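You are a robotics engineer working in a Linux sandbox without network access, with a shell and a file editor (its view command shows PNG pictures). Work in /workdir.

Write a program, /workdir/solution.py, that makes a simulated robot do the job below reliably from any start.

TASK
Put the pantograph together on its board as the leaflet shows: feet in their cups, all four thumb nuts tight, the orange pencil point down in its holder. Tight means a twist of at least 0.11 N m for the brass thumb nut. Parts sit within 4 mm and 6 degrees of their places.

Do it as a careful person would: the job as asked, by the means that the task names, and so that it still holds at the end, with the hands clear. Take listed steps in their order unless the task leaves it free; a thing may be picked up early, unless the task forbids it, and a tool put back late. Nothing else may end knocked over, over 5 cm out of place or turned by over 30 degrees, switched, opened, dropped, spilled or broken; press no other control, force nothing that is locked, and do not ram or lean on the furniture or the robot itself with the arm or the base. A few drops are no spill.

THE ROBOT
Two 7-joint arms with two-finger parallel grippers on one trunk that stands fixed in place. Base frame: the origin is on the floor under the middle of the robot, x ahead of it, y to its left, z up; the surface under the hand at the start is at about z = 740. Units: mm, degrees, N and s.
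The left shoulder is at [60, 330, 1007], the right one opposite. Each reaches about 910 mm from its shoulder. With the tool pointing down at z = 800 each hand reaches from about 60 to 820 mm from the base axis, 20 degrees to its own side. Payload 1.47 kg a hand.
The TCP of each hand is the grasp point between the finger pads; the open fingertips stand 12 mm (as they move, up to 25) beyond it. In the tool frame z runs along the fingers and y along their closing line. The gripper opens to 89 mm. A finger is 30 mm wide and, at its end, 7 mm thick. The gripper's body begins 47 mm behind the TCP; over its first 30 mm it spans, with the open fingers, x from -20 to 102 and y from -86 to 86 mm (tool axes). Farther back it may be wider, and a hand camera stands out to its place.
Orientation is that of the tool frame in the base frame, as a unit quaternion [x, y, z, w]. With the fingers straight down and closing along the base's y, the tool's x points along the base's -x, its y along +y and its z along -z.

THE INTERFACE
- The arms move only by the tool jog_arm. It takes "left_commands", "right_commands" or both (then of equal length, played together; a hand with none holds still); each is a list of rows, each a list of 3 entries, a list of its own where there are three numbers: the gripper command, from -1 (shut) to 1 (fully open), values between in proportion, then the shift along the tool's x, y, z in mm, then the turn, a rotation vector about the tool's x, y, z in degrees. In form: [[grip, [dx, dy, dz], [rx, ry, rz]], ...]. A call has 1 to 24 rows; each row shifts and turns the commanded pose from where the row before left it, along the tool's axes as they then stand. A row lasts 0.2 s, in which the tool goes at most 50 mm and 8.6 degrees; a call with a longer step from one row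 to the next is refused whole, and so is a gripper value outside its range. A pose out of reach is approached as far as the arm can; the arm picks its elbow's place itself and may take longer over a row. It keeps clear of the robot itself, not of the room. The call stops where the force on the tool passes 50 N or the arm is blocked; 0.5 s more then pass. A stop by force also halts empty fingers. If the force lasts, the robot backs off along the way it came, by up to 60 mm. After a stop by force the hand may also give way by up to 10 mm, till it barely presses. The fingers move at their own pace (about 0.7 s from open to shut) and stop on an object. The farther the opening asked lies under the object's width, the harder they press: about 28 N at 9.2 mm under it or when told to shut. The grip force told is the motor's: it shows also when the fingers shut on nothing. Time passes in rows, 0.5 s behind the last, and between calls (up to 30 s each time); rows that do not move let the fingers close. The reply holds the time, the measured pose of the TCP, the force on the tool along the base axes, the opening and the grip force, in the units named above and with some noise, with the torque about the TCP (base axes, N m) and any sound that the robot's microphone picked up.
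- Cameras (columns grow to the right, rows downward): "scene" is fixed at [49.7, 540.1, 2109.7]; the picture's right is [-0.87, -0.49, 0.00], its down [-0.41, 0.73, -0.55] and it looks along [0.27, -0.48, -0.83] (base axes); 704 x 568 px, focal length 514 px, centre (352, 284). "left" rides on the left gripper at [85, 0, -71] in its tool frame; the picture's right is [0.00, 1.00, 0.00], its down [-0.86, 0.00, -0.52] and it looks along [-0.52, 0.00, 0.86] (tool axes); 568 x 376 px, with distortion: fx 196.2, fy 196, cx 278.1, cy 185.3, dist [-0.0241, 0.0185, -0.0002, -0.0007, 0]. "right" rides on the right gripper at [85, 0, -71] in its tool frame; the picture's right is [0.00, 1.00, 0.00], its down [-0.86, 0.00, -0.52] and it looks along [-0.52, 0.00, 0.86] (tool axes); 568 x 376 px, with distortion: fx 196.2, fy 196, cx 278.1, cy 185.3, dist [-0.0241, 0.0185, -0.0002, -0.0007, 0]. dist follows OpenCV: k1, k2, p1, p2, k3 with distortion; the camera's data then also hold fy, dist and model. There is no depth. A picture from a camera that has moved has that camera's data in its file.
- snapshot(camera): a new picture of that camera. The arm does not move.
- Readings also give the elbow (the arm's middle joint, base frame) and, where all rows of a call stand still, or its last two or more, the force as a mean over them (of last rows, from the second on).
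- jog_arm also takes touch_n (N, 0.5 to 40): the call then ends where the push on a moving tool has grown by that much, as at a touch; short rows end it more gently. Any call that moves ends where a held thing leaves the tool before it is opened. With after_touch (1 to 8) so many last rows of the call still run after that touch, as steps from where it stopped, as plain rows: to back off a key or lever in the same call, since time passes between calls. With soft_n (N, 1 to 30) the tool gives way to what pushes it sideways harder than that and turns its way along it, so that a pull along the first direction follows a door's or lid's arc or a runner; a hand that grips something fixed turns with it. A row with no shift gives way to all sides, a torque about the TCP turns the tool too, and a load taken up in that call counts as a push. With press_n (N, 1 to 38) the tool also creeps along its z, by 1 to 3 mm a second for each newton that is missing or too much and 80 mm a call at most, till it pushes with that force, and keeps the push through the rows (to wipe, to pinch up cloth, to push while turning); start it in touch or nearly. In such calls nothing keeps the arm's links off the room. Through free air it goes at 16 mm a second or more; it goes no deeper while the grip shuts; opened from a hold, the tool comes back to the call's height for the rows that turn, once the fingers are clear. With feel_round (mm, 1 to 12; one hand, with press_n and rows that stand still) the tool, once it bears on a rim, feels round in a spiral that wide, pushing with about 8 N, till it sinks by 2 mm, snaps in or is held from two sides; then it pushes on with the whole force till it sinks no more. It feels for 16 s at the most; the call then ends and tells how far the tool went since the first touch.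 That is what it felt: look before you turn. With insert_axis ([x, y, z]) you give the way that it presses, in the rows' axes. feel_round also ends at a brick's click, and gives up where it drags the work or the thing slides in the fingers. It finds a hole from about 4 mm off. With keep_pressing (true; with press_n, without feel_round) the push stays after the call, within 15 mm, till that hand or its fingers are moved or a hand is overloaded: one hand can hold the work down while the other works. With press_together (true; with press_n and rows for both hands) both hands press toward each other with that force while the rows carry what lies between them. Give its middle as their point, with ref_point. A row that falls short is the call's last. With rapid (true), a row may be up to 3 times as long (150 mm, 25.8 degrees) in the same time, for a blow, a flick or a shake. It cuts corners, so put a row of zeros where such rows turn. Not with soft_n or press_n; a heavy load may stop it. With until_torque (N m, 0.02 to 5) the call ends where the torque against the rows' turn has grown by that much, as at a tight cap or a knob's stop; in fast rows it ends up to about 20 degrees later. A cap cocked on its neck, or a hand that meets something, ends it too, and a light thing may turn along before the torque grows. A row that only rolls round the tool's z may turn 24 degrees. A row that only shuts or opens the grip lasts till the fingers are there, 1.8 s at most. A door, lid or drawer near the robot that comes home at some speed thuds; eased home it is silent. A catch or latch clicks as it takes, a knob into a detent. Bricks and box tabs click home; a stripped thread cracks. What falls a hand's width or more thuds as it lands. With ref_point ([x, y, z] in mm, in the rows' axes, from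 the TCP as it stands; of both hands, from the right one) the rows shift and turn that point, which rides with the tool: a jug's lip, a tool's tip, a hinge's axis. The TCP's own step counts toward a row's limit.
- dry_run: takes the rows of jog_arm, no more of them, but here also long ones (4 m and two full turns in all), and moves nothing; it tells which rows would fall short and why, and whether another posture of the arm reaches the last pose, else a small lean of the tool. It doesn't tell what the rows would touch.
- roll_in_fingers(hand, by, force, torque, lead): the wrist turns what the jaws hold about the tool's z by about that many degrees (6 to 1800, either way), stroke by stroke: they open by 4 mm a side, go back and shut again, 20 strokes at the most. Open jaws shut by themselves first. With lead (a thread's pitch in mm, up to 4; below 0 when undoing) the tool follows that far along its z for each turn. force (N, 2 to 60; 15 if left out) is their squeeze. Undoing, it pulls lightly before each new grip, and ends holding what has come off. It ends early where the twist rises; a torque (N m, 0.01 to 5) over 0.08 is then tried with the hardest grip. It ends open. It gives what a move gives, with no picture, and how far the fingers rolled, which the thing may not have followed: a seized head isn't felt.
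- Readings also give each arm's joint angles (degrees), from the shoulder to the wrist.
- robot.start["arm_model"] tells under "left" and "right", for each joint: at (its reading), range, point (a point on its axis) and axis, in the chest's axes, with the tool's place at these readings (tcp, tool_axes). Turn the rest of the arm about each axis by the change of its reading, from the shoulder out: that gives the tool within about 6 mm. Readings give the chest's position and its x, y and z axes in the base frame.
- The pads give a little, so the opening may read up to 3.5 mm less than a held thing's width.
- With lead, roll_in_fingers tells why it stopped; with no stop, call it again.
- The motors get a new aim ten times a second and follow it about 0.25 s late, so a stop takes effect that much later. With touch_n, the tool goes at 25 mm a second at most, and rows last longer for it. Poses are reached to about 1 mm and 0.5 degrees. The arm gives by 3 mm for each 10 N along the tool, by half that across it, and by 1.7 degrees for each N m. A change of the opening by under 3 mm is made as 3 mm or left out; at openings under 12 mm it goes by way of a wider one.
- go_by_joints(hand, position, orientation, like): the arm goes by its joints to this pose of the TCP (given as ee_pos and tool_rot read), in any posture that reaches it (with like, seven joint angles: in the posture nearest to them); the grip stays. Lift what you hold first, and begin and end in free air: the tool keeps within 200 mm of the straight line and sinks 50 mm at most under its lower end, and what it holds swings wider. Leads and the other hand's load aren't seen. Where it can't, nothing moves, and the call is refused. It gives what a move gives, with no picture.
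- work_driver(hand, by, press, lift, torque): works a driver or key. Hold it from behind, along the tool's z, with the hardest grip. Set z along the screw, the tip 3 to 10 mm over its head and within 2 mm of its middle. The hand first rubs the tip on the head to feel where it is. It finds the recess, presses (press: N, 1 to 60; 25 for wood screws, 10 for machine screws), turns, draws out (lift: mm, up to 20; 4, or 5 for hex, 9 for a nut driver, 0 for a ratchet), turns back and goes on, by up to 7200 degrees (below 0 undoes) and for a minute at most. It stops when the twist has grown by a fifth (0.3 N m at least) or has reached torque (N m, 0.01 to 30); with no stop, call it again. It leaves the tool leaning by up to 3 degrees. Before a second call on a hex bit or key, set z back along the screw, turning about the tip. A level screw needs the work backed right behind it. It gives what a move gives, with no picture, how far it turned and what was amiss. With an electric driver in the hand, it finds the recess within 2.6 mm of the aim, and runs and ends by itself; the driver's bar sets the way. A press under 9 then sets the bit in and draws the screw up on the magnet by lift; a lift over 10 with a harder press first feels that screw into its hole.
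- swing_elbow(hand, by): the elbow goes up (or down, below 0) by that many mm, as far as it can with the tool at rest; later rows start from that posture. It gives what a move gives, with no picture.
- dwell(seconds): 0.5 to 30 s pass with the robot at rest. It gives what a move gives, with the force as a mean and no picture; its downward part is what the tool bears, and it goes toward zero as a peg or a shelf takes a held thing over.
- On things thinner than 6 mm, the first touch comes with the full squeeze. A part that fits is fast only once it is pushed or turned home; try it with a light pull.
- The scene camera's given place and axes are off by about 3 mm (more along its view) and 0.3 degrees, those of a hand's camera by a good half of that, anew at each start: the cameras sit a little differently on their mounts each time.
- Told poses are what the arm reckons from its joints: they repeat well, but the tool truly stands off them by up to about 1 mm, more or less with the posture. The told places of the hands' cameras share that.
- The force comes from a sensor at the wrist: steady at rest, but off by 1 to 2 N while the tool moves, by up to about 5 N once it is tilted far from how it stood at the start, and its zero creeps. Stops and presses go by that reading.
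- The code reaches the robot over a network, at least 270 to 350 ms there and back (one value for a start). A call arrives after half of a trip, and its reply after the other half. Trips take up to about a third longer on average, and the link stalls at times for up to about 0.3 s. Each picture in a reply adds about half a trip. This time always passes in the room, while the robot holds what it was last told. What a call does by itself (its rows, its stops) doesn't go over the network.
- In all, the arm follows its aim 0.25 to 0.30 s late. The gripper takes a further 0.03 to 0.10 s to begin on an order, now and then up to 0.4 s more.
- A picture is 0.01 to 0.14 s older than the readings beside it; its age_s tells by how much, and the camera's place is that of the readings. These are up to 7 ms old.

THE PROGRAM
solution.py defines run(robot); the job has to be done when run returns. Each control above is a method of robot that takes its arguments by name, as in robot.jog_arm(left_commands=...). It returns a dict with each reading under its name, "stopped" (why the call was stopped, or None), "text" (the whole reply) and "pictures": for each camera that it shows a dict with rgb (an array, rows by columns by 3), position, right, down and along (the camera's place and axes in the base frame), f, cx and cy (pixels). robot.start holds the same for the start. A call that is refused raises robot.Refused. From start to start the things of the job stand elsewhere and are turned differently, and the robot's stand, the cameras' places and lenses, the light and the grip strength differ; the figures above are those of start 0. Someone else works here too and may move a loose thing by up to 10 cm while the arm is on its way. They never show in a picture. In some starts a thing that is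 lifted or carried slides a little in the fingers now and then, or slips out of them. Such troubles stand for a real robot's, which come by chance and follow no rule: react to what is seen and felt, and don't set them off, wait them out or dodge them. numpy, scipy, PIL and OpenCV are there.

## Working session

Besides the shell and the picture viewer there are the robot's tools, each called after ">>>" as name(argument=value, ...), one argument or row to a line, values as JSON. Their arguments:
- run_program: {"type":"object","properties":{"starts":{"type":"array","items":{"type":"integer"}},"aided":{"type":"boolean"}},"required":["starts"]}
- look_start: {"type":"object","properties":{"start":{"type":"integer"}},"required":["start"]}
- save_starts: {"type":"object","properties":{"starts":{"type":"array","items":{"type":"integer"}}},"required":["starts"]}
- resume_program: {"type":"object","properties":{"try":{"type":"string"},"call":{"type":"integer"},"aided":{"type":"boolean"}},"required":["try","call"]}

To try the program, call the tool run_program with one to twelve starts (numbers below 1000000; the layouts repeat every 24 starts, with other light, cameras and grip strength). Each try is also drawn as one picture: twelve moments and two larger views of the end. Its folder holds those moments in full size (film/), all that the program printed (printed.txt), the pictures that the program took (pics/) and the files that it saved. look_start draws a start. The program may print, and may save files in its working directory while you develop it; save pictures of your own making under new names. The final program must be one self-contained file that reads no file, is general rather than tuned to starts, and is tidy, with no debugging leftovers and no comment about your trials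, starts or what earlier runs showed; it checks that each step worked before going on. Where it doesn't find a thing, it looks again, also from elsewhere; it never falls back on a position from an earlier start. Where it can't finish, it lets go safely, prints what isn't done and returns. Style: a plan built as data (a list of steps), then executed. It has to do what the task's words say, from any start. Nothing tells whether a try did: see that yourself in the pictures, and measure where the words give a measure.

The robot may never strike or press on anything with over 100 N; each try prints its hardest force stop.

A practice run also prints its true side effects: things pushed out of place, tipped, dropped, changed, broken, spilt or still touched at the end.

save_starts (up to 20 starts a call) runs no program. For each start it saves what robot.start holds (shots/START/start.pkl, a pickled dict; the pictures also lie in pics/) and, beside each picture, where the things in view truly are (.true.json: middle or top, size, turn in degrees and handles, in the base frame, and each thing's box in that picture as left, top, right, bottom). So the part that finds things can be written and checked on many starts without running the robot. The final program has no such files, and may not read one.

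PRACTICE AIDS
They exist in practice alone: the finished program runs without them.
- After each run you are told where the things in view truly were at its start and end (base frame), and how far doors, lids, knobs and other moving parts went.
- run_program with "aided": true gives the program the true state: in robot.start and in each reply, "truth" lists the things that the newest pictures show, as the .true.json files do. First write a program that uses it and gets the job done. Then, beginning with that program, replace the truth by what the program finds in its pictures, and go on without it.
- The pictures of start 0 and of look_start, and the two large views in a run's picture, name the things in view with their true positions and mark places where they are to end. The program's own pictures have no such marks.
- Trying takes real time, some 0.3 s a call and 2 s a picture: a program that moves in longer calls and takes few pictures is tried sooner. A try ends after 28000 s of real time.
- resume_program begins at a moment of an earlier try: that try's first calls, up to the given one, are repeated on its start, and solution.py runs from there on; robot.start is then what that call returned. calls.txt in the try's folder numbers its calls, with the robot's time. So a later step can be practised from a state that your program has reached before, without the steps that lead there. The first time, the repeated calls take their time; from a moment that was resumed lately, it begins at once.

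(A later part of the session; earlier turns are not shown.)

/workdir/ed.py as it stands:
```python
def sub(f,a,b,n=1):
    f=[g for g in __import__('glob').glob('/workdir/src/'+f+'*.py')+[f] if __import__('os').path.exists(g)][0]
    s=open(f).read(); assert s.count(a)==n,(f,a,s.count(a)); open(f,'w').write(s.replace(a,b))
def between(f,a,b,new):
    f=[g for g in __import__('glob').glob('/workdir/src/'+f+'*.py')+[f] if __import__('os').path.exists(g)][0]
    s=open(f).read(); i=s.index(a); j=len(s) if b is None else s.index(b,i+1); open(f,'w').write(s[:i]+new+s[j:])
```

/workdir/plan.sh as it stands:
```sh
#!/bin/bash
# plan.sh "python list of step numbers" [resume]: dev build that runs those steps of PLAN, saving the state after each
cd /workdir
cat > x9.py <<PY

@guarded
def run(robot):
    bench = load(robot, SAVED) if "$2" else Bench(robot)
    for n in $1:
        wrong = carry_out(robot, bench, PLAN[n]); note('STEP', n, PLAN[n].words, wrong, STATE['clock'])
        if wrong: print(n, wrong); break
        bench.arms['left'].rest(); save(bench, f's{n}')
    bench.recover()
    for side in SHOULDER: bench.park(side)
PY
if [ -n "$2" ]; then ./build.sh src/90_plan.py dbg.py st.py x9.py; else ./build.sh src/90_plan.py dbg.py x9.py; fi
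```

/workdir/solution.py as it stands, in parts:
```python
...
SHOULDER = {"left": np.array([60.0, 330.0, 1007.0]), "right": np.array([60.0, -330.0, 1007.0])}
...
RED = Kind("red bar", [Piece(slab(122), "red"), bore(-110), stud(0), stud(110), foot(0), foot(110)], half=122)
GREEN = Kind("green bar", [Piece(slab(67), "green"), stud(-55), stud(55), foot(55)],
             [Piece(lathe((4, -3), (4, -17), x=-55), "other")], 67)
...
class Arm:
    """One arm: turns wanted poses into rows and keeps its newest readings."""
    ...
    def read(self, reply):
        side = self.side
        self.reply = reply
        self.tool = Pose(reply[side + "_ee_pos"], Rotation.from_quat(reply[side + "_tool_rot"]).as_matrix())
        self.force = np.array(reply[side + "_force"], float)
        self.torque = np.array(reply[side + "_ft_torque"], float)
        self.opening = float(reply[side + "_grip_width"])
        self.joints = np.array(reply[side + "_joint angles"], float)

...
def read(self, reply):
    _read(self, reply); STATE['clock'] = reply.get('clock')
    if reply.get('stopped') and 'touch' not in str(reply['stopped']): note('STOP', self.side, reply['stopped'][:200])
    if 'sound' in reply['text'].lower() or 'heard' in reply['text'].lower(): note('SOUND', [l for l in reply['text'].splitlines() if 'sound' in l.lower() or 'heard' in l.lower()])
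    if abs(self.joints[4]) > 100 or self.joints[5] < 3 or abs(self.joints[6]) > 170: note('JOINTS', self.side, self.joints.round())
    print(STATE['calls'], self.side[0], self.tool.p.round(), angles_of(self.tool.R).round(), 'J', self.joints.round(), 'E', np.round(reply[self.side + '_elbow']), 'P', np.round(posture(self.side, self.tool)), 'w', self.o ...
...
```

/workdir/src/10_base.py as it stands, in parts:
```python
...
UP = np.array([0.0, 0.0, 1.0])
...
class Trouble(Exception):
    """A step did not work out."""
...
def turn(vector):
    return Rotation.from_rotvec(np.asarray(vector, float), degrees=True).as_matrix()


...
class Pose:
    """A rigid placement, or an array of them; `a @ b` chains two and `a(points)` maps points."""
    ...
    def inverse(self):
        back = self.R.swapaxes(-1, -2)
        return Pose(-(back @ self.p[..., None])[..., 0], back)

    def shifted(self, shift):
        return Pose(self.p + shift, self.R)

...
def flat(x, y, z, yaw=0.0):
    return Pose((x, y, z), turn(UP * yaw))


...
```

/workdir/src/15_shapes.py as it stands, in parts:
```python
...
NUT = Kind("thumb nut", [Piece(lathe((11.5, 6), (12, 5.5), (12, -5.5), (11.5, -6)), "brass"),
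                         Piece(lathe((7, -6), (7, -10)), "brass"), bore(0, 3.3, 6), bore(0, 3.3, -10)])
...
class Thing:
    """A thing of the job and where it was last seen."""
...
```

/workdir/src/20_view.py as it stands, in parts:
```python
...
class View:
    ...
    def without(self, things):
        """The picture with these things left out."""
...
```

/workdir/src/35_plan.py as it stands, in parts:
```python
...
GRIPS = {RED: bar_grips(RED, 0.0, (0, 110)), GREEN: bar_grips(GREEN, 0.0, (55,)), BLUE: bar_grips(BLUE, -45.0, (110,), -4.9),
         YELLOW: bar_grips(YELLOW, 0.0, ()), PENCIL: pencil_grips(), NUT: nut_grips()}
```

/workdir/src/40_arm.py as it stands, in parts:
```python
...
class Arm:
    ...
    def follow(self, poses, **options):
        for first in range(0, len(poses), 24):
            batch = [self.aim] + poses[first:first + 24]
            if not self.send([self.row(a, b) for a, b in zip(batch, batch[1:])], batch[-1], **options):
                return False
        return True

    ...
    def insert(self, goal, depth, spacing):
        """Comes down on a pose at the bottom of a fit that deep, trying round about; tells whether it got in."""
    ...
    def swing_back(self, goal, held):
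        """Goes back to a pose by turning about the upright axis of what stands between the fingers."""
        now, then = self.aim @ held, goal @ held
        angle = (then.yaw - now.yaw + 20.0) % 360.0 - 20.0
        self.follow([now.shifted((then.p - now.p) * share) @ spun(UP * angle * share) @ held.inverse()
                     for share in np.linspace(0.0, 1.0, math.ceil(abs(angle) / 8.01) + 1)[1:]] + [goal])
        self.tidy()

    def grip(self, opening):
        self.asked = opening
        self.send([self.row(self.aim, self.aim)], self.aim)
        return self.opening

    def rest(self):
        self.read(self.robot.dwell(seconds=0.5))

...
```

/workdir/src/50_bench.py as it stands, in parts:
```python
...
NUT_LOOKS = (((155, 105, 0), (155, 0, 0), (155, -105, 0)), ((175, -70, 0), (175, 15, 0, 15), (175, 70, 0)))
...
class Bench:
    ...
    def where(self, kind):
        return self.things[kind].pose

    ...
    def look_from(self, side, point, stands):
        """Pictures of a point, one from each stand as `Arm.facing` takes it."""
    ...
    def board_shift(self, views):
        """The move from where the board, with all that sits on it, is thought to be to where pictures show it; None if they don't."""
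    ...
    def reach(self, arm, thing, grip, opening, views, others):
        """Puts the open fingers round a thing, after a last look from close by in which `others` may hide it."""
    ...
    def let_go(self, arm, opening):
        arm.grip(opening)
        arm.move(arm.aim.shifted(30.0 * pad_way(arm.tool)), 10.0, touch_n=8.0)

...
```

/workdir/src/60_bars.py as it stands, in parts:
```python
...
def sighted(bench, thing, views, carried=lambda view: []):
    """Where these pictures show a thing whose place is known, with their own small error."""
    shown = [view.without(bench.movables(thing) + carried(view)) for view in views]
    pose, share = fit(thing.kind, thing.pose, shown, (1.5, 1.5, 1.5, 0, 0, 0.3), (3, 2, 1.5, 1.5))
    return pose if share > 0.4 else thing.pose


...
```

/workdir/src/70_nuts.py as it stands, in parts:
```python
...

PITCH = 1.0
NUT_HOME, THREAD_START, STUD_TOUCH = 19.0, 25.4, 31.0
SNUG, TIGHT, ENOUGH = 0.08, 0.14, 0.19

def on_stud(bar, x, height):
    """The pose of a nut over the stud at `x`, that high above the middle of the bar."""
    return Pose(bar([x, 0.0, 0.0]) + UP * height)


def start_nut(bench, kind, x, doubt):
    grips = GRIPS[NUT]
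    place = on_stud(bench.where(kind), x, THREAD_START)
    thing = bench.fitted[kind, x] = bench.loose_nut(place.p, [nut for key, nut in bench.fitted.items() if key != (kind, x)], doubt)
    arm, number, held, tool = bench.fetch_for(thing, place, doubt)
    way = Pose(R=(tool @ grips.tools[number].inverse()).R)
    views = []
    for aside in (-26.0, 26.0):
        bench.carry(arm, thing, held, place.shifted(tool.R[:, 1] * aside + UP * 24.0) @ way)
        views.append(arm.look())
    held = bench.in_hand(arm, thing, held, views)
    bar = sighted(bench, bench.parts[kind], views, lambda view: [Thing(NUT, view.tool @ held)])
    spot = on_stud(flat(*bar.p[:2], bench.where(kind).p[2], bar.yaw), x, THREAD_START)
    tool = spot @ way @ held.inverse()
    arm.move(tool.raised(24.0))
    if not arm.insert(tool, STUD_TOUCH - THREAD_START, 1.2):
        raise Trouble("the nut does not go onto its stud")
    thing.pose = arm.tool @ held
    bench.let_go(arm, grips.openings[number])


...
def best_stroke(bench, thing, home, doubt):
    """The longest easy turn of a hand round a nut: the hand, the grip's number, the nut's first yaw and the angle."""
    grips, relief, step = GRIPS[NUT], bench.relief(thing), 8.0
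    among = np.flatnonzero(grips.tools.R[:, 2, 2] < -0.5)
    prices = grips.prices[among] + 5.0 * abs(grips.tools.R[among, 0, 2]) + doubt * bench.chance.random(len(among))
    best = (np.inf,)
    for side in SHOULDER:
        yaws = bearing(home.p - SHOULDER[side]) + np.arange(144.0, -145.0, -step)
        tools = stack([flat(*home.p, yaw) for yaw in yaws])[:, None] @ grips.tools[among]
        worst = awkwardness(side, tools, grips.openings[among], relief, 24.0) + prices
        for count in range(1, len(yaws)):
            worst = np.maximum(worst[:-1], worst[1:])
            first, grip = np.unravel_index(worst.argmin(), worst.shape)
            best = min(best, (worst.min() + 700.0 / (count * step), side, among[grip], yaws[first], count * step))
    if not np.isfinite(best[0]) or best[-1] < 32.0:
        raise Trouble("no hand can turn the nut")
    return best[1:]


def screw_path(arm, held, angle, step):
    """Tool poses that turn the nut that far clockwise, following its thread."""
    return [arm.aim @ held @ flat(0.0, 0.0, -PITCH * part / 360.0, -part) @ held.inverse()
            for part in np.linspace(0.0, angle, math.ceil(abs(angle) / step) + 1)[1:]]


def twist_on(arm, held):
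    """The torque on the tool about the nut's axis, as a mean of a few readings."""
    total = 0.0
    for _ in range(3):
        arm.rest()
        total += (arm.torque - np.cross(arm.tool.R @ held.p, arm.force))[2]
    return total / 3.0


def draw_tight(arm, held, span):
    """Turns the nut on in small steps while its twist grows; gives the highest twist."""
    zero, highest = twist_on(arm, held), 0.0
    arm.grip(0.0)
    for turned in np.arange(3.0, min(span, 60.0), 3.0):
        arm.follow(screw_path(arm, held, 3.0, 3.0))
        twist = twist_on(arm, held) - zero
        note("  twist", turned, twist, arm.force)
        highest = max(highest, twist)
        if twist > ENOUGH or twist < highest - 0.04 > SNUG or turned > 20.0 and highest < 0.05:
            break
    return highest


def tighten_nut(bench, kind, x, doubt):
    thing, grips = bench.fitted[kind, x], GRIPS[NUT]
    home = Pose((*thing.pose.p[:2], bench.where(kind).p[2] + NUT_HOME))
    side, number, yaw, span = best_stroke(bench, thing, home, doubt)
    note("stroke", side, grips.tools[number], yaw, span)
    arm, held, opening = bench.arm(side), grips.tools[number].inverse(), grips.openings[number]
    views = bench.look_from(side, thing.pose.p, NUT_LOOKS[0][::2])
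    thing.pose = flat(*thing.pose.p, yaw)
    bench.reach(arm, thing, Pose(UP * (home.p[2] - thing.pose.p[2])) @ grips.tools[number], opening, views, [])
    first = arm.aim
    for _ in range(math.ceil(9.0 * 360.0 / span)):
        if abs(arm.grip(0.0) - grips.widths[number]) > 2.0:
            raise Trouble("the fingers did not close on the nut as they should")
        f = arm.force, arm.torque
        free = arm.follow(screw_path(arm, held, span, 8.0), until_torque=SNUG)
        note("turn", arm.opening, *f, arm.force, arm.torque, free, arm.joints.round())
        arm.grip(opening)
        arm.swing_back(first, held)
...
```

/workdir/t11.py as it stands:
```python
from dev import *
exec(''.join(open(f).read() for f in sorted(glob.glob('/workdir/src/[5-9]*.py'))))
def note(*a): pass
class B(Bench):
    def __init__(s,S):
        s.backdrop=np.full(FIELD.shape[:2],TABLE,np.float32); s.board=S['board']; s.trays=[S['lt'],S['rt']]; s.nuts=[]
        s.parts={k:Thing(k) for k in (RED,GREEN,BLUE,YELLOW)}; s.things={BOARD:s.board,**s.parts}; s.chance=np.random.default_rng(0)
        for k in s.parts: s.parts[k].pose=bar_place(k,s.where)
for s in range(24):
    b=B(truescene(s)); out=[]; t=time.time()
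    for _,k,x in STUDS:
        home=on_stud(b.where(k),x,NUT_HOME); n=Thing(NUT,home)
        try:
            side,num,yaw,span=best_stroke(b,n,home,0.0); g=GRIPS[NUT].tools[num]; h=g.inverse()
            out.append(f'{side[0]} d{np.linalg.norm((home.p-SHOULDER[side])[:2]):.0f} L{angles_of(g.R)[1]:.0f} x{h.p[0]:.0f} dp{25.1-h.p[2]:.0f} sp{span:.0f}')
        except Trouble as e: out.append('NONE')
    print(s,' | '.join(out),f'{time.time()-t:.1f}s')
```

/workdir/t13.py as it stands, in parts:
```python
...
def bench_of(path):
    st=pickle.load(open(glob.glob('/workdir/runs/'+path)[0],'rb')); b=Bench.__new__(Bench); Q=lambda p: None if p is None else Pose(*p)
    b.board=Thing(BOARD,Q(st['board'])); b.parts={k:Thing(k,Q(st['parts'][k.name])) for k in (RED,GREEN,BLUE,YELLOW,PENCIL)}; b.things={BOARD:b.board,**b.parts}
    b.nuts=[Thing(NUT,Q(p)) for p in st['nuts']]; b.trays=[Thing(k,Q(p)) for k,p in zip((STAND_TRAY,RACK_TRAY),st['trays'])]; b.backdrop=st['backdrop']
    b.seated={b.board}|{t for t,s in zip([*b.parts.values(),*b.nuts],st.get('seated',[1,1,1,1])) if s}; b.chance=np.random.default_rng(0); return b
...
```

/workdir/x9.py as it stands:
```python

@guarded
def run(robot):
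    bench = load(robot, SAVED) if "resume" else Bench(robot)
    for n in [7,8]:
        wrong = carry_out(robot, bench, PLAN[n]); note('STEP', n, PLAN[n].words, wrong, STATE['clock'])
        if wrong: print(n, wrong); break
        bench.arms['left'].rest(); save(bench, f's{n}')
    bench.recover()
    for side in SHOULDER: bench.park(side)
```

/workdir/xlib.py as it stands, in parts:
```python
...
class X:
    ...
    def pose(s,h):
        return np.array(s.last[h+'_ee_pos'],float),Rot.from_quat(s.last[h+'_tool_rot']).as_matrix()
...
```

```bash
cd /workdir
python3 - <<'E'
import sys; sys.path.insert(0,'/workdir')
from ed import *
sub('70','SNUG, TIGHT, ENOUGH = 0.08, 0.14, 0.19','SNUG, TIGHT, ENOUGH = 0.09, 0.15, 0.2\nGIVE = 0.25')
sub('70','''    bar = sighted(bench, bench.parts[kind], views, lambda view: [Thing(NUT, view.tool @ held)])
    spot = on_stud(flat(*bar.p[:2], bench.where(kind).p[2], bar.yaw), x, THREAD_START)
    tool = spot @ way @ held.inverse()
''','''    shift = bench.board_shift([view.without([Thing(NUT, view.tool @ held)]) for view in views]) or Pose()
    note("shift", shift(place.p) - place.p)
    tool = Pose(shift(place.p), way.R) @ held.inverse()
''')
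sub('70','''    prices = grips.prices[among] + 5.0 * abs(grips.tools.R[among, 0, 2]) + doubt * bench.chance.random(len(among))
''','''    prices = grips.prices[among] + 5.0 * abs(grips.tools.R[among, 0, 2]) + (grips.tools[among].inverse().p[:, 0] / 6.0) ** 2
    prices += doubt * bench.chance.random(len(among))
''')
between('70','def twist_on',None,'''def twist_on(arm, held):
    """The torque on the tool about the nut's axis."""
    return (arm.torque - np.cross(arm.tool.R @ held.p / 1000.0, arm.force))[2]


def idle_twist(arm, held):
    total = 0.0
    for _ in range(2):
        arm.rest()
        total += twist_on(arm, held)
    return total / 2.0


def draw_tight(arm, held, span, opening):
    """Turns the nut on in small steps while its twist grows, and lets go of it; gives the highest twist."""
    zero, highest = idle_twist(arm, held), 0.0
    arm.grip(0.0)
    for turned in np.arange(4.0, min(span, 60.0), 4.0):
        arm.follow(screw_path(arm, held, 4.0, 4.0))
        twist = twist_on(arm, held) - zero
        note("  twist", turned, twist, arm.force, arm.opening)
        highest = max(highest, twist)
        if twist > ENOUGH or twist < highest - 0.06 > SNUG or turned > 20.0 and highest < 0.06:
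            break
    arm.grip(opening)
    return highest + zero - idle_twist(arm, held)


def stroke(arm, held, span, step, opening):
    """Turns the nut once by the span; gives whether it ran freely, and its side forces at the start and at the end."""
    idle = arm.force
    if abs(arm.grip(0.0) - NUT_WIDTH) > 2.0:
        raise Trouble("the fingers did not close on the nut as they should")
    across = arm.tool.R[:, 1]
    early = across * (across @ (arm.force - idle))
    a = (arm.tool @ held).p; t = twist_on(arm, held)
    free = arm.follow(screw_path(arm, held, span, step), until_torque=SNUG)
    loaded = arm.force
    note("turn", arm.opening, a, (arm.tool @ held).p, early, twist_on(arm, held) - t, free, arm.joints.round())
    arm.grip(opening)
    return free, early * [1, 1, 0], (loaded - arm.force) * [1, 1, 0]


def tighten_nut(bench, kind, x, doubt):
    """Runs the nut down stroke by stroke. Side forces would walk the board away, so each stroke's path gives in to them."""
    thing, grips = bench.fitted[kind, x], GRIPS[NUT]
    home = Pose((*thing.pose.p[:2], bench.where(kind).p[2] + NUT_HOME))
    side, number, yaw, span = best_stroke(bench, thing, home, doubt)
    note("stroke", side, grips.tools[number].inverse(), yaw, span)
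    arm, held, opening = bench.arm(side), grips.tools[number].inverse(), grips.openings[number]
    high = thing.pose.p[2] - home.p[2]
    thing.pose = flat(*thing.pose.p, yaw)
    bench.reach(arm, thing, Pose(-high * UP) @ grips.tools[number], opening, bench.look_from(side, thing.pose.p, NUT_LOOKS[0][::2]), [])
    first, leverage = arm.aim, np.linalg.pinv(np.eye(3) - turn(-span * UP))
    for left in np.arange(high / PITCH * 360.0, -900.0, -span):
        free, early, late = stroke(arm, held, span, 8.0 if left > span + 200.0 else 4.0, opening)
        note("  late", late, held.p)
        if free:
            first = first.shifted(GIVE * early)
            held = held.shifted(first.R.T @ leverage @ (GIVE * (late - early)))
        arm.swing_back(first, held)
        if not free:
            twist = draw_tight(arm, held, span, opening)
            note("tight", twist, left)
            if twist > TIGHT:
                return bench.let_go(arm, opening)
            arm.swing_back(first, held)
    raise Trouble("the nut does not get tight")
''')
sub('70','PITCH = 1.0','PITCH, NUT_WIDTH = 1.0, 23.6')
E
python3 t11.py | head -6; ./plan.sh "range(14)"
```

```text
0 l d713 L15 x0 dp5 sp128 | l d809 L35 x-4 dp2 sp64 | l d651 L-0 x-0 dp7 sp240 | l d753 L25 x-4 dp5 sp96 2.9s
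1 r d655 L-0 x-0 dp7 sp240 | r d633 L-0 x-0 dp7 sp240 | l d714 L15 x0 dp5 sp112 | l d614 L-0 x-0 dp7 sp240 6.9s
2 l d710 L15 x0 dp5 sp128 | l d806 L35 x-4 dp2 sp64 | l d650 L-0 x-0 dp7 sp240 | r d741 L25 x-4 dp5 sp96 3.5s
3 l d709 L15 x0 dp5 sp128 | l d807 L35 x-4 dp2 sp64 | l d653 L-0 x-0 dp7 sp240 | l d756 L25 x-4 dp5 sp96 3.2s
4 l d697 L-0 x-0 dp7 sp240 | l d798 L35 x-4 dp2 sp80 | l d648 L-0 x-0 dp7 sp240 | r d710 L15 x0 dp5 sp128 4.3s
5 l d690 L-0 x-0 dp7 sp240 | l d789 L30 x-0 dp2 sp80 | l d636 L-0 x-0 dp7 sp240 | l d740 L25 x-4 dp5 sp112 3.5s
1805 solution.py
```

```bash
cd /workdir && python3 -m pyflakes solution.py 2>&1 | head; cat > t14.py <<'E'
# dry test of the stroke code with a stand-in arm that is always where it is told
from t13 import *
class Robot:
    def __init__(s,tool): s.tool=tool; s.w=89; s.n=0; s.start=s.reply(); s.turned=0
    def reply(s,stopped=None,tz=0.0):
        d=dict(stopped=stopped,text='')
        for h in SHOULDER: d.update({h+'_ee_pos':s.tool.p,h+'_tool_rot':Rotation.from_matrix(s.tool.R).as_quat(),h+'_force':[0,0,0],h+'_ft_torque':[0,0,tz],h+'_grip_width':s.w,h+'_joint angles':[0]*7})
        return d
    def dwell(s,**k): return s.reply()
    def jog_arm(s,left_commands=None,right_commands=None,**k):
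        rows=left_commands or right_commands; assert len(rows)<=24; s.n+=1
        for g,d,r in rows:
            assert np.linalg.norm(r)<8.6 and np.linalg.norm(d)<50,(d,r); s.w=max(23.6,(g+1)*44.5); s.tool=s.tool@Pose(d,turn(r))
            if g==-1: s.turned+=np.linalg.norm(r)
            if 'until_torque' in k and s.turned>2300: return s.reply('torque')
        return s.reply(tz=max(0,s.turned-2300)*.012*(s.w<24))
b=bench_of('024_start5/s7.pkl')
for k,x in ((RED,110.),(GREEN,-55.)):
    n=Thing(NUT,on_stud(b.where(k),x,25.4)); b.fitted={(k,x):n}; r=Robot(Pose()); arm=Arm(r,'left'); b.arm=lambda s:arm; b.look_from=lambda *a:[]
    def reach(arm,thing,grip,*a): r.tool=arm.tool=arm.aim=thing.pose@grip
    b.reach=reach; tighten_nut(b,k,x,0.0); print(r.n,r.turned,r.tool.p)
E
python3 t14.py
```

```text
python3.13: No module named pyflakes
152 2320.0 [811.12 108.49 840.03]
68 2320.0 [655.73 102.85 836.12]
```

```bash
cd /workdir && ls && wc -l src/*.py && cat plan.sh build.sh && python3 -c "import ast;ast.parse(open('solution.py').read())" && wc solution.py
```

```text
__pycache__
build.sh
dbg.py
dev.py
ds.py
e1.py
e2.py
e3.py
e4.py
e5.py
e6.py
ed.py
geo.py
lg.sh
mont.py
pics
plan.sh
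runs
shots
solution.py
src
st.py
st.sh
start0
t1.py
t10.py
t11.py
t12.py
t13.py
t14.py
t2.py
t3.py
t4.py
t5.py
t6.py
t7.py
t8.py
t9.py
truth.py
v
x1.py
x2.py
x3.py
x4.py
x9.py
xlib.py
  164 src/10_base.py
  136 src/15_shapes.py
  227 src/20_view.py
  201 src/30_find.py
  188 src/35_plan.py
  171 src/40_arm.py
  311 src/50_bench.py
   80 src/60_bars.py
  150 src/70_nuts.py
   40 src/80_pencil.py
   50 src/90_plan.py
 1718 total
#!/bin/bash
# plan.sh "python list of step numbers" [resume]: dev build that runs those steps of PLAN, saving the state after each
cd /workdir
cat > x9.py <<PY

@guarded
def run(robot):
    bench = load(robot, SAVED) if "$2" else Bench(robot)
    for n in $1:
        wrong = carry_out(robot, bench, PLAN[n]); note('STEP', n, PLAN[n].words, wrong, STATE['clock'])
        if wrong: print(n, wrong); break
        bench.arms['left'].rest(); save(bench, f's{n}')
    bench.recover()
    for side in SHOULDER: bench.park(side)
PY
if [ -n "$2" ]; then ./build.sh src/90_plan.py dbg.py st.py x9.py; else ./build.sh src/90_plan.py dbg.py x9.py; fi
#!/bin/bash
# build.sh [experiment.py]  -> solution.py
cd /workdir
if [ -n "$1" ]; then cat src/[0-8]*.py "$@" > solution.py; else cat src/*.py > solution.py; fi
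python3 -m py_compile solution.py && wc -l solution.py
 1805 11079 90090 solution.py
```

```bash
cd /workdir && cat src/10_base.py src/40_arm.py
```

```text
"""Assembles a pantograph on its board with two arms and their hand cameras."""
import collections
import copy
import functools
import itertools
import math

import cv2
import numpy as np
from scipy.spatial.transform import Rotation

UP = np.array([0.0, 0.0, 1.0])
TABLE = 740.0
SHOULDER = {"left": np.array([60.0, 330.0, 1007.0]), "right": np.array([60.0, -330.0, 1007.0])}
CAMERA_IN_TOOL = np.array([85.0, 0.0, -71.0])
CAMERA_TILT = 31.15
EASY_REACH = 622.0
FULL_REACH = 638.0
SAFE_HEIGHT = 940.0
SIDE_LIMIT = 565.0


class Trouble(Exception):
    """A step did not work out."""


# ---------------------------------------------------------------- poses

def unit(v):
    v = np.asarray(v, float)
    return v / np.linalg.norm(v, axis=-1, keepdims=True)


def wrap(angle):
    return (angle + 180.0) % 360.0 - 180.0


def bearing(v):
    return math.degrees(math.atan2(v[1], v[0]))


def heading(angle):
    return np.array([math.cos(math.radians(angle)), math.sin(math.radians(angle)), 0.0])


def turn(vector):
    return Rotation.from_rotvec(np.asarray(vector, float), degrees=True).as_matrix()


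def turn_of(matrix):
    return Rotation.from_matrix(matrix).as_rotvec(degrees=True)


def attitude(azimuth, lean=0.0, roll=0.0):
    """Tool axes with the camera toward `azimuth` and the fingers leaning that way from straight down."""
    return Rotation.from_euler("ZYX", [azimuth, -lean, roll + 180.0], degrees=True).as_matrix()


def angles_of(matrix):
    azimuth, pitch, roll = Rotation.from_matrix(matrix).as_euler("ZYX", degrees=True)
    return np.array([azimuth, -pitch, wrap(roll - 180.0)])


class Pose:
    """A rigid placement, or an array of them; `a @ b` chains two and `a(points)` maps points."""

    def __init__(self, p=(0.0, 0.0, 0.0), R=None):
        self.p = np.array(p, float)
        self.R = np.eye(3) if R is None else np.array(R, float)

    def __call__(self, points):
        return np.asarray(points, float) @ self.R.swapaxes(-1, -2) + (self.p if self.p.ndim == 1 else self.p[..., None, :])

    def __matmul__(self, other):
        return Pose((self.R @ other.p[..., None])[..., 0] + self.p, self.R @ other.R)

    def __getitem__(self, index):
        return Pose(self.p[index], self.R[index])

    def inverse(self):
        back = self.R.swapaxes(-1, -2)
        return Pose(-(back @ self.p[..., None])[..., 0], back)

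    def shifted(self, shift):
        return Pose(self.p + shift, self.R)

    def raised(self, height):
        return self.shifted(UP * height)

    def turned(self, vector, about):
        Q = turn(vector)
        return Pose(about + Q @ (self.p - about), Q @ self.R)

    @property
    def yaw(self):
        return bearing(self.R[:, 0])

    @property
    def tilt(self):
        return math.degrees(math.acos(np.clip(self.R[2, 2], -1.0, 1.0)))


def stack(poses):
    return Pose([pose.p for pose in poses], [pose.R for pose in poses])


def spun(vector):
    return Pose(R=turn(vector))


def flat(x, y, z, yaw=0.0):
    return Pose((x, y, z), turn(UP * yaw))


def dot(a, b):
    return np.sum(a * b, -1)


def posture(side, tool):
    """Shoulder-to-wrist distance and the three wrist angles of tool poses, with the elbow up."""
    axis = tool.R[..., 2]
    flange = tool.p - 247.0 * axis - SHOULDER[side]
    forearm = unit(flange)
    for _ in range(6):
        offset = unit(forearm - dot(forearm, axis)[..., None] * axis + 1e-6)
        wrist = flange - 76.0 * offset
        span = np.linalg.norm(wrist, axis=-1)
        corner = np.arccos(np.clip((351.2 ** 2 + span ** 2 - 297.7 ** 2) / (702.4 * span), -1.0, 1.0))
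        slope = (np.arcsin(wrist[..., 2] / span) - corner - math.radians(12.75))[..., None]
        level = unit(wrist * [1.0, 1.0, 0.0])
        forearm = level * np.cos(slope) + UP * np.sin(slope)
    under = level * np.sin(slope) - UP * np.cos(slope)
    twist = np.degrees(np.arctan2(dot(axis, np.cross(forearm, under)), dot(axis, under)))
    bend = np.degrees(np.arccos(np.clip(dot(forearm, axis), -1.0, 1.0)))
    spin = np.degrees(np.arctan2(-dot(offset, tool.R[..., 1]), dot(offset, tool.R[..., 0])))
    return span, twist, bend, spin


def sideways(tool):
    """How far out to the side the wrist stands, where a wall may be."""
    return abs(tool.p[..., 1] - 247.0 * tool.R[..., 1, 2])


def strain(side, tool):
    """0 for an easy tool pose, growing toward the arm's limits, infinite beyond them."""
    span, twist, bend, spin = posture(side, tool)
    possible = (260.0 < span) & (span < FULL_REACH) & (abs(twist) < 85.0) & (15.0 < bend) & (bend < 150.0) & (abs(spin) < 155.0)
    excess = np.maximum(0.0, [(span - 600.0) / 15.0, (25.0 - bend) / 6.0, (abs(spin) - 110.0) / 30.0, (abs(twist) - 45.0) / 20.0,
                              (sideways(tool) - 510.0) / 25.0])
    return np.where(possible & (sideways(tool) < SIDE_LIMIT), np.sum(excess ** 2, 0), np.inf)


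def eased(side, tool, limit=EASY_REACH, least_bend=15.0):
    """The pose, drawn in or set more upright as far as the arm needs to keep clear of its limits."""
    inward = unit((SHOULDER[side] - tool.p) * [1.0, 1.0, 0.0])
    for _ in range(100):
        span, twist, bend, _ = posture(side, tool)
        if bend < least_bend or abs(twist) > 85.0:
            tool = Pose(tool.p, attitude(*(angles_of(tool.R) * [1.0, 0.95, 0.95])))
        elif span > limit or sideways(tool) > SIDE_LIMIT:
            tool = tool.shifted(inward * 4.0)
        else:
            break
    return tool


# ---------------------------------------------------------------- moving

def search_pattern(spacing):
    """Sideways offsets to try one after the other, the first of them none."""
    return [np.zeros(3)] + [spacing * heading(angle) for angle in (0, 180, 90, 270)] + [
        1.5 * spacing * heading(angle) for angle in (45, 225, 135, 315)]


class Arm:
    """One arm: turns wanted poses into rows and keeps its newest readings."""

    def __init__(self, robot, side):
        self.robot, self.side = robot, side
        self.asked, self.mount = 89.0, Pose()
        self.read(robot.start)
        self.aim = self.tool

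    def read(self, reply):
        side = self.side
        self.reply = reply
        self.tool = Pose(reply[side + "_ee_pos"], Rotation.from_quat(reply[side + "_tool_rot"]).as_matrix())
        self.force = np.array(reply[side + "_force"], float)
        self.torque = np.array(reply[side + "_ft_torque"], float)
        self.opening = float(reply[side + "_grip_width"])
        self.joints = np.array(reply[side + "_joint angles"], float)

    def row(self, start, end):
        step = start.inverse() @ end
        return [float(np.clip(self.asked / 44.5 - 1.0, -1.0, 1.0)), step.p.tolist(), turn_of(step.R).tolist()]

    def send(self, rows, end, **options):
        """Plays rows that lead to `end`; tells whether they all ran."""
        self.read(self.robot.jog_arm(**{self.side + "_commands": rows}, **options))
        self.aim = end
        self.resync()
        return not self.reply["stopped"]

    def follow(self, poses, **options):
        for first in range(0, len(poses), 24):
            batch = [self.aim] + poses[first:first + 24]
            if not self.send([self.row(a, b) for a, b in zip(batch, batch[1:])], batch[-1], **options):
                return False
        return True

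    def line(self, start, goal, step=40.0):
        """Poses on the straight way, turning the way round that the wrist allows."""
        first = angles_of(start.R)
        change = wrap(angles_of(goal.R) - first)
        if abs(change[0]) > 40.0:
            outward = [bearing(pose.p - SHOULDER[self.side]) for pose in (start, goal)]
            spins = [wrap(angles_of(pose.R)[0] - way) for pose, way in zip((start, goal), outward)]
            change[0] = spins[1] - spins[0] + outward[1] - outward[0]
        count = max(1, math.ceil(np.linalg.norm(goal.p - start.p) / step), math.ceil(np.abs(change).sum() / 8.4))
        return [Pose(start.p + (goal.p - start.p) * i / count, attitude(*(first + change * i / count)))
                for i in range(1, count + 1)]

    def move(self, goal, step=40.0, **options):
        return self.follow(self.line(self.aim, goal, step), **options)

    def travel(self, goal, relief, load=()):
        """Goes up, across and down to a pose, as low as the hand and the points it carries allow."""
        points = np.vstack([*hand_points(round(self.opening)), *load])
        least_bend = min(30.0, *posture(self.side, stack([self.aim, goal]))[2]) - 1.0
        height = min(self.aim.p[2], goal.p[2])
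        for _ in range(8):
            up, over = (pose.raised(max(0.0, height - pose.p[2])) for pose in (self.aim, goal))
            across = [eased(self.side, pose, FULL_REACH, least_bend) for pose in [up] + self.line(up, over, 30.0)]
            lack = 12.0 - relief.gap(stack(across), points, relief.wide).min()
            if lack < 0.0 or height > 1000.0:
                break
            height += lack + 3.0
        poses = [self.aim]
        for pose in self.line(self.aim, across[0], 20.0) + across + self.line(across[-1], goal, 20.0):
            if np.linalg.norm(pose.p - poses[-1].p) > 0.01 or np.abs(pose.R - poses[-1].R).max() > 1e-4:
                poses += self.line(poses[-1], pose, 48.0)
        twisted = np.cumsum(abs(np.diff(posture(self.side, stack(poses + [goal]))[1])))
        for stretch in np.unique(twisted // 45.0):
            part = [pose for pose, twist in zip(poses[1:] + [goal], twisted) if twist // 45.0 == stretch]
            if not self.follow(part) or np.linalg.norm(self.tool.p - part[-1].p) > 6.0:
                raise Trouble(f"the {self.side} hand did not get to {np.round(goal.p)}: {self.reply['stopped']}")
            self.tidy()

    def jump(self, goal):
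        """Goes by the joints, high over the table, into the posture with the elbow on top."""
        mirror = 1.0 if self.side == "right" else -1.0
        _, twist, bend, spin = posture(self.side, goal)
        like = [mirror * bearing(goal.p - SHOULDER[self.side]), 15.0, 0.0, 110.0, mirror * twist, bend, mirror * spin]
        self.read(self.robot.go_by_joints(hand=self.side, position=goal.p.tolist(), like=[float(angle) for angle in like],
                                          orientation=Rotation.from_matrix(goal.R).as_quat().tolist()))
        self.aim = goal
        self.resync()

    def resync(self):
        if self.reply["stopped"] or np.linalg.norm(self.tool.p - self.aim.p) > 6.0:
            self.aim = self.tool

    def tidy(self):
        """Brings the elbow back on top: rows let it drift, until the shoulder runs out of travel."""
        aim = self.aim
        if 28.0 < abs(self.joints[2]) < 75.0 and self.joints[1] > 12.0:
            self.read(self.robot.swing_elbow(hand=self.side, by=250.0))
            self.resync()
        elif abs(self.joints[2]) > 28.0:
            self.move(eased(self.side, aim.raised(max(0.0, SAFE_HEIGHT - aim.p[2]))))
            self.jump(self.aim)
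            self.move(aim, 25.0)

    def settle(self, goal, within=0.2, tries=5):
        """Goes to a pose nearby and corrects the aim until the measured pose is the wanted one."""
        self.follow(self.line(self.aim, goal, 8.0) + [goal] * 3)
        for _ in range(tries):
            shift, twist = goal.p - self.tool.p, turn_of(goal.R @ self.tool.R.T)
            if np.linalg.norm(shift) < within and np.linalg.norm(twist) < within * 0.7:
                return
            self.follow([Pose(self.aim.p + shift, turn(twist) @ self.aim.R)] * 4)

    def lower(self, height, force=3.0):
        """Goes gently down to that height, on past what only rubs; gives how far above it the hand ends."""
        for _ in range(5):
            before = self.tool.p[2]
            if self.move(self.aim.raised(height - self.aim.p[2]), 1.5, touch_n=force) or before - self.tool.p[2] < 1.0:
                break
        return self.tool.p[2] - height

    def insert(self, goal, depth, spacing):
        """Comes down on a pose at the bottom of a fit that deep, trying round about; tells whether it got in."""
        highest = 0.0
        for offset in search_pattern(spacing) + [np.zeros(3)]:
            self.settle(goal.shifted(offset).raised(depth + 3.5))
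            left = self.lower(goal.p[2] - 2.5) - 2.5
            note("insert", offset, left, self.tool.p - goal.p, self.force)
            if left < max(0.4 * depth, highest - 0.65 * depth):
                return True
            highest = max(highest, left)
            self.move(self.aim.raised(depth + 5.0 - left), 4.0)
        return False

    def swing_back(self, goal, held):
        """Goes back to a pose by turning about the upright axis of what stands between the fingers."""
        now, then = self.aim @ held, goal @ held
        angle = (then.yaw - now.yaw + 20.0) % 360.0 - 20.0
        self.follow([now.shifted((then.p - now.p) * share) @ spun(UP * angle * share) @ held.inverse()
                     for share in np.linspace(0.0, 1.0, math.ceil(abs(angle) / 8.01) + 1)[1:]] + [goal])
        self.tidy()

    def grip(self, opening):
        self.asked = opening
        self.send([self.row(self.aim, self.aim)], self.aim)
        return self.opening

    def rest(self):
        self.read(self.robot.dwell(seconds=0.5))

    def look(self):
        self.rest()
        return View(self.robot.snapshot(camera=self.side)["pictures"][self.side], self.tool, self.opening, self.mount)

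    def facing(self, point, distance, swing, high, lean=0.0):
        """A tool pose that has the point `high` degrees above the middle of the picture, from about that far.

        The hand is spun by `swing` from having its camera outward, and leans outward as far as the reach asks.
        """
        for lean in np.arange(lean, lean + 31.0, 5.0):
            R = attitude(bearing(point - SHOULDER[self.side]), lean) @ turn(-UP * swing)
            sight = R @ turn([0.0, high - CAMERA_TILT, 0.0]) @ UP
            tool = Pose(point - sight * distance - R @ CAMERA_IN_TOOL, R)
            if posture(self.side, tool)[0] < EASY_REACH:
                break
        return eased(self.side, tool)
```

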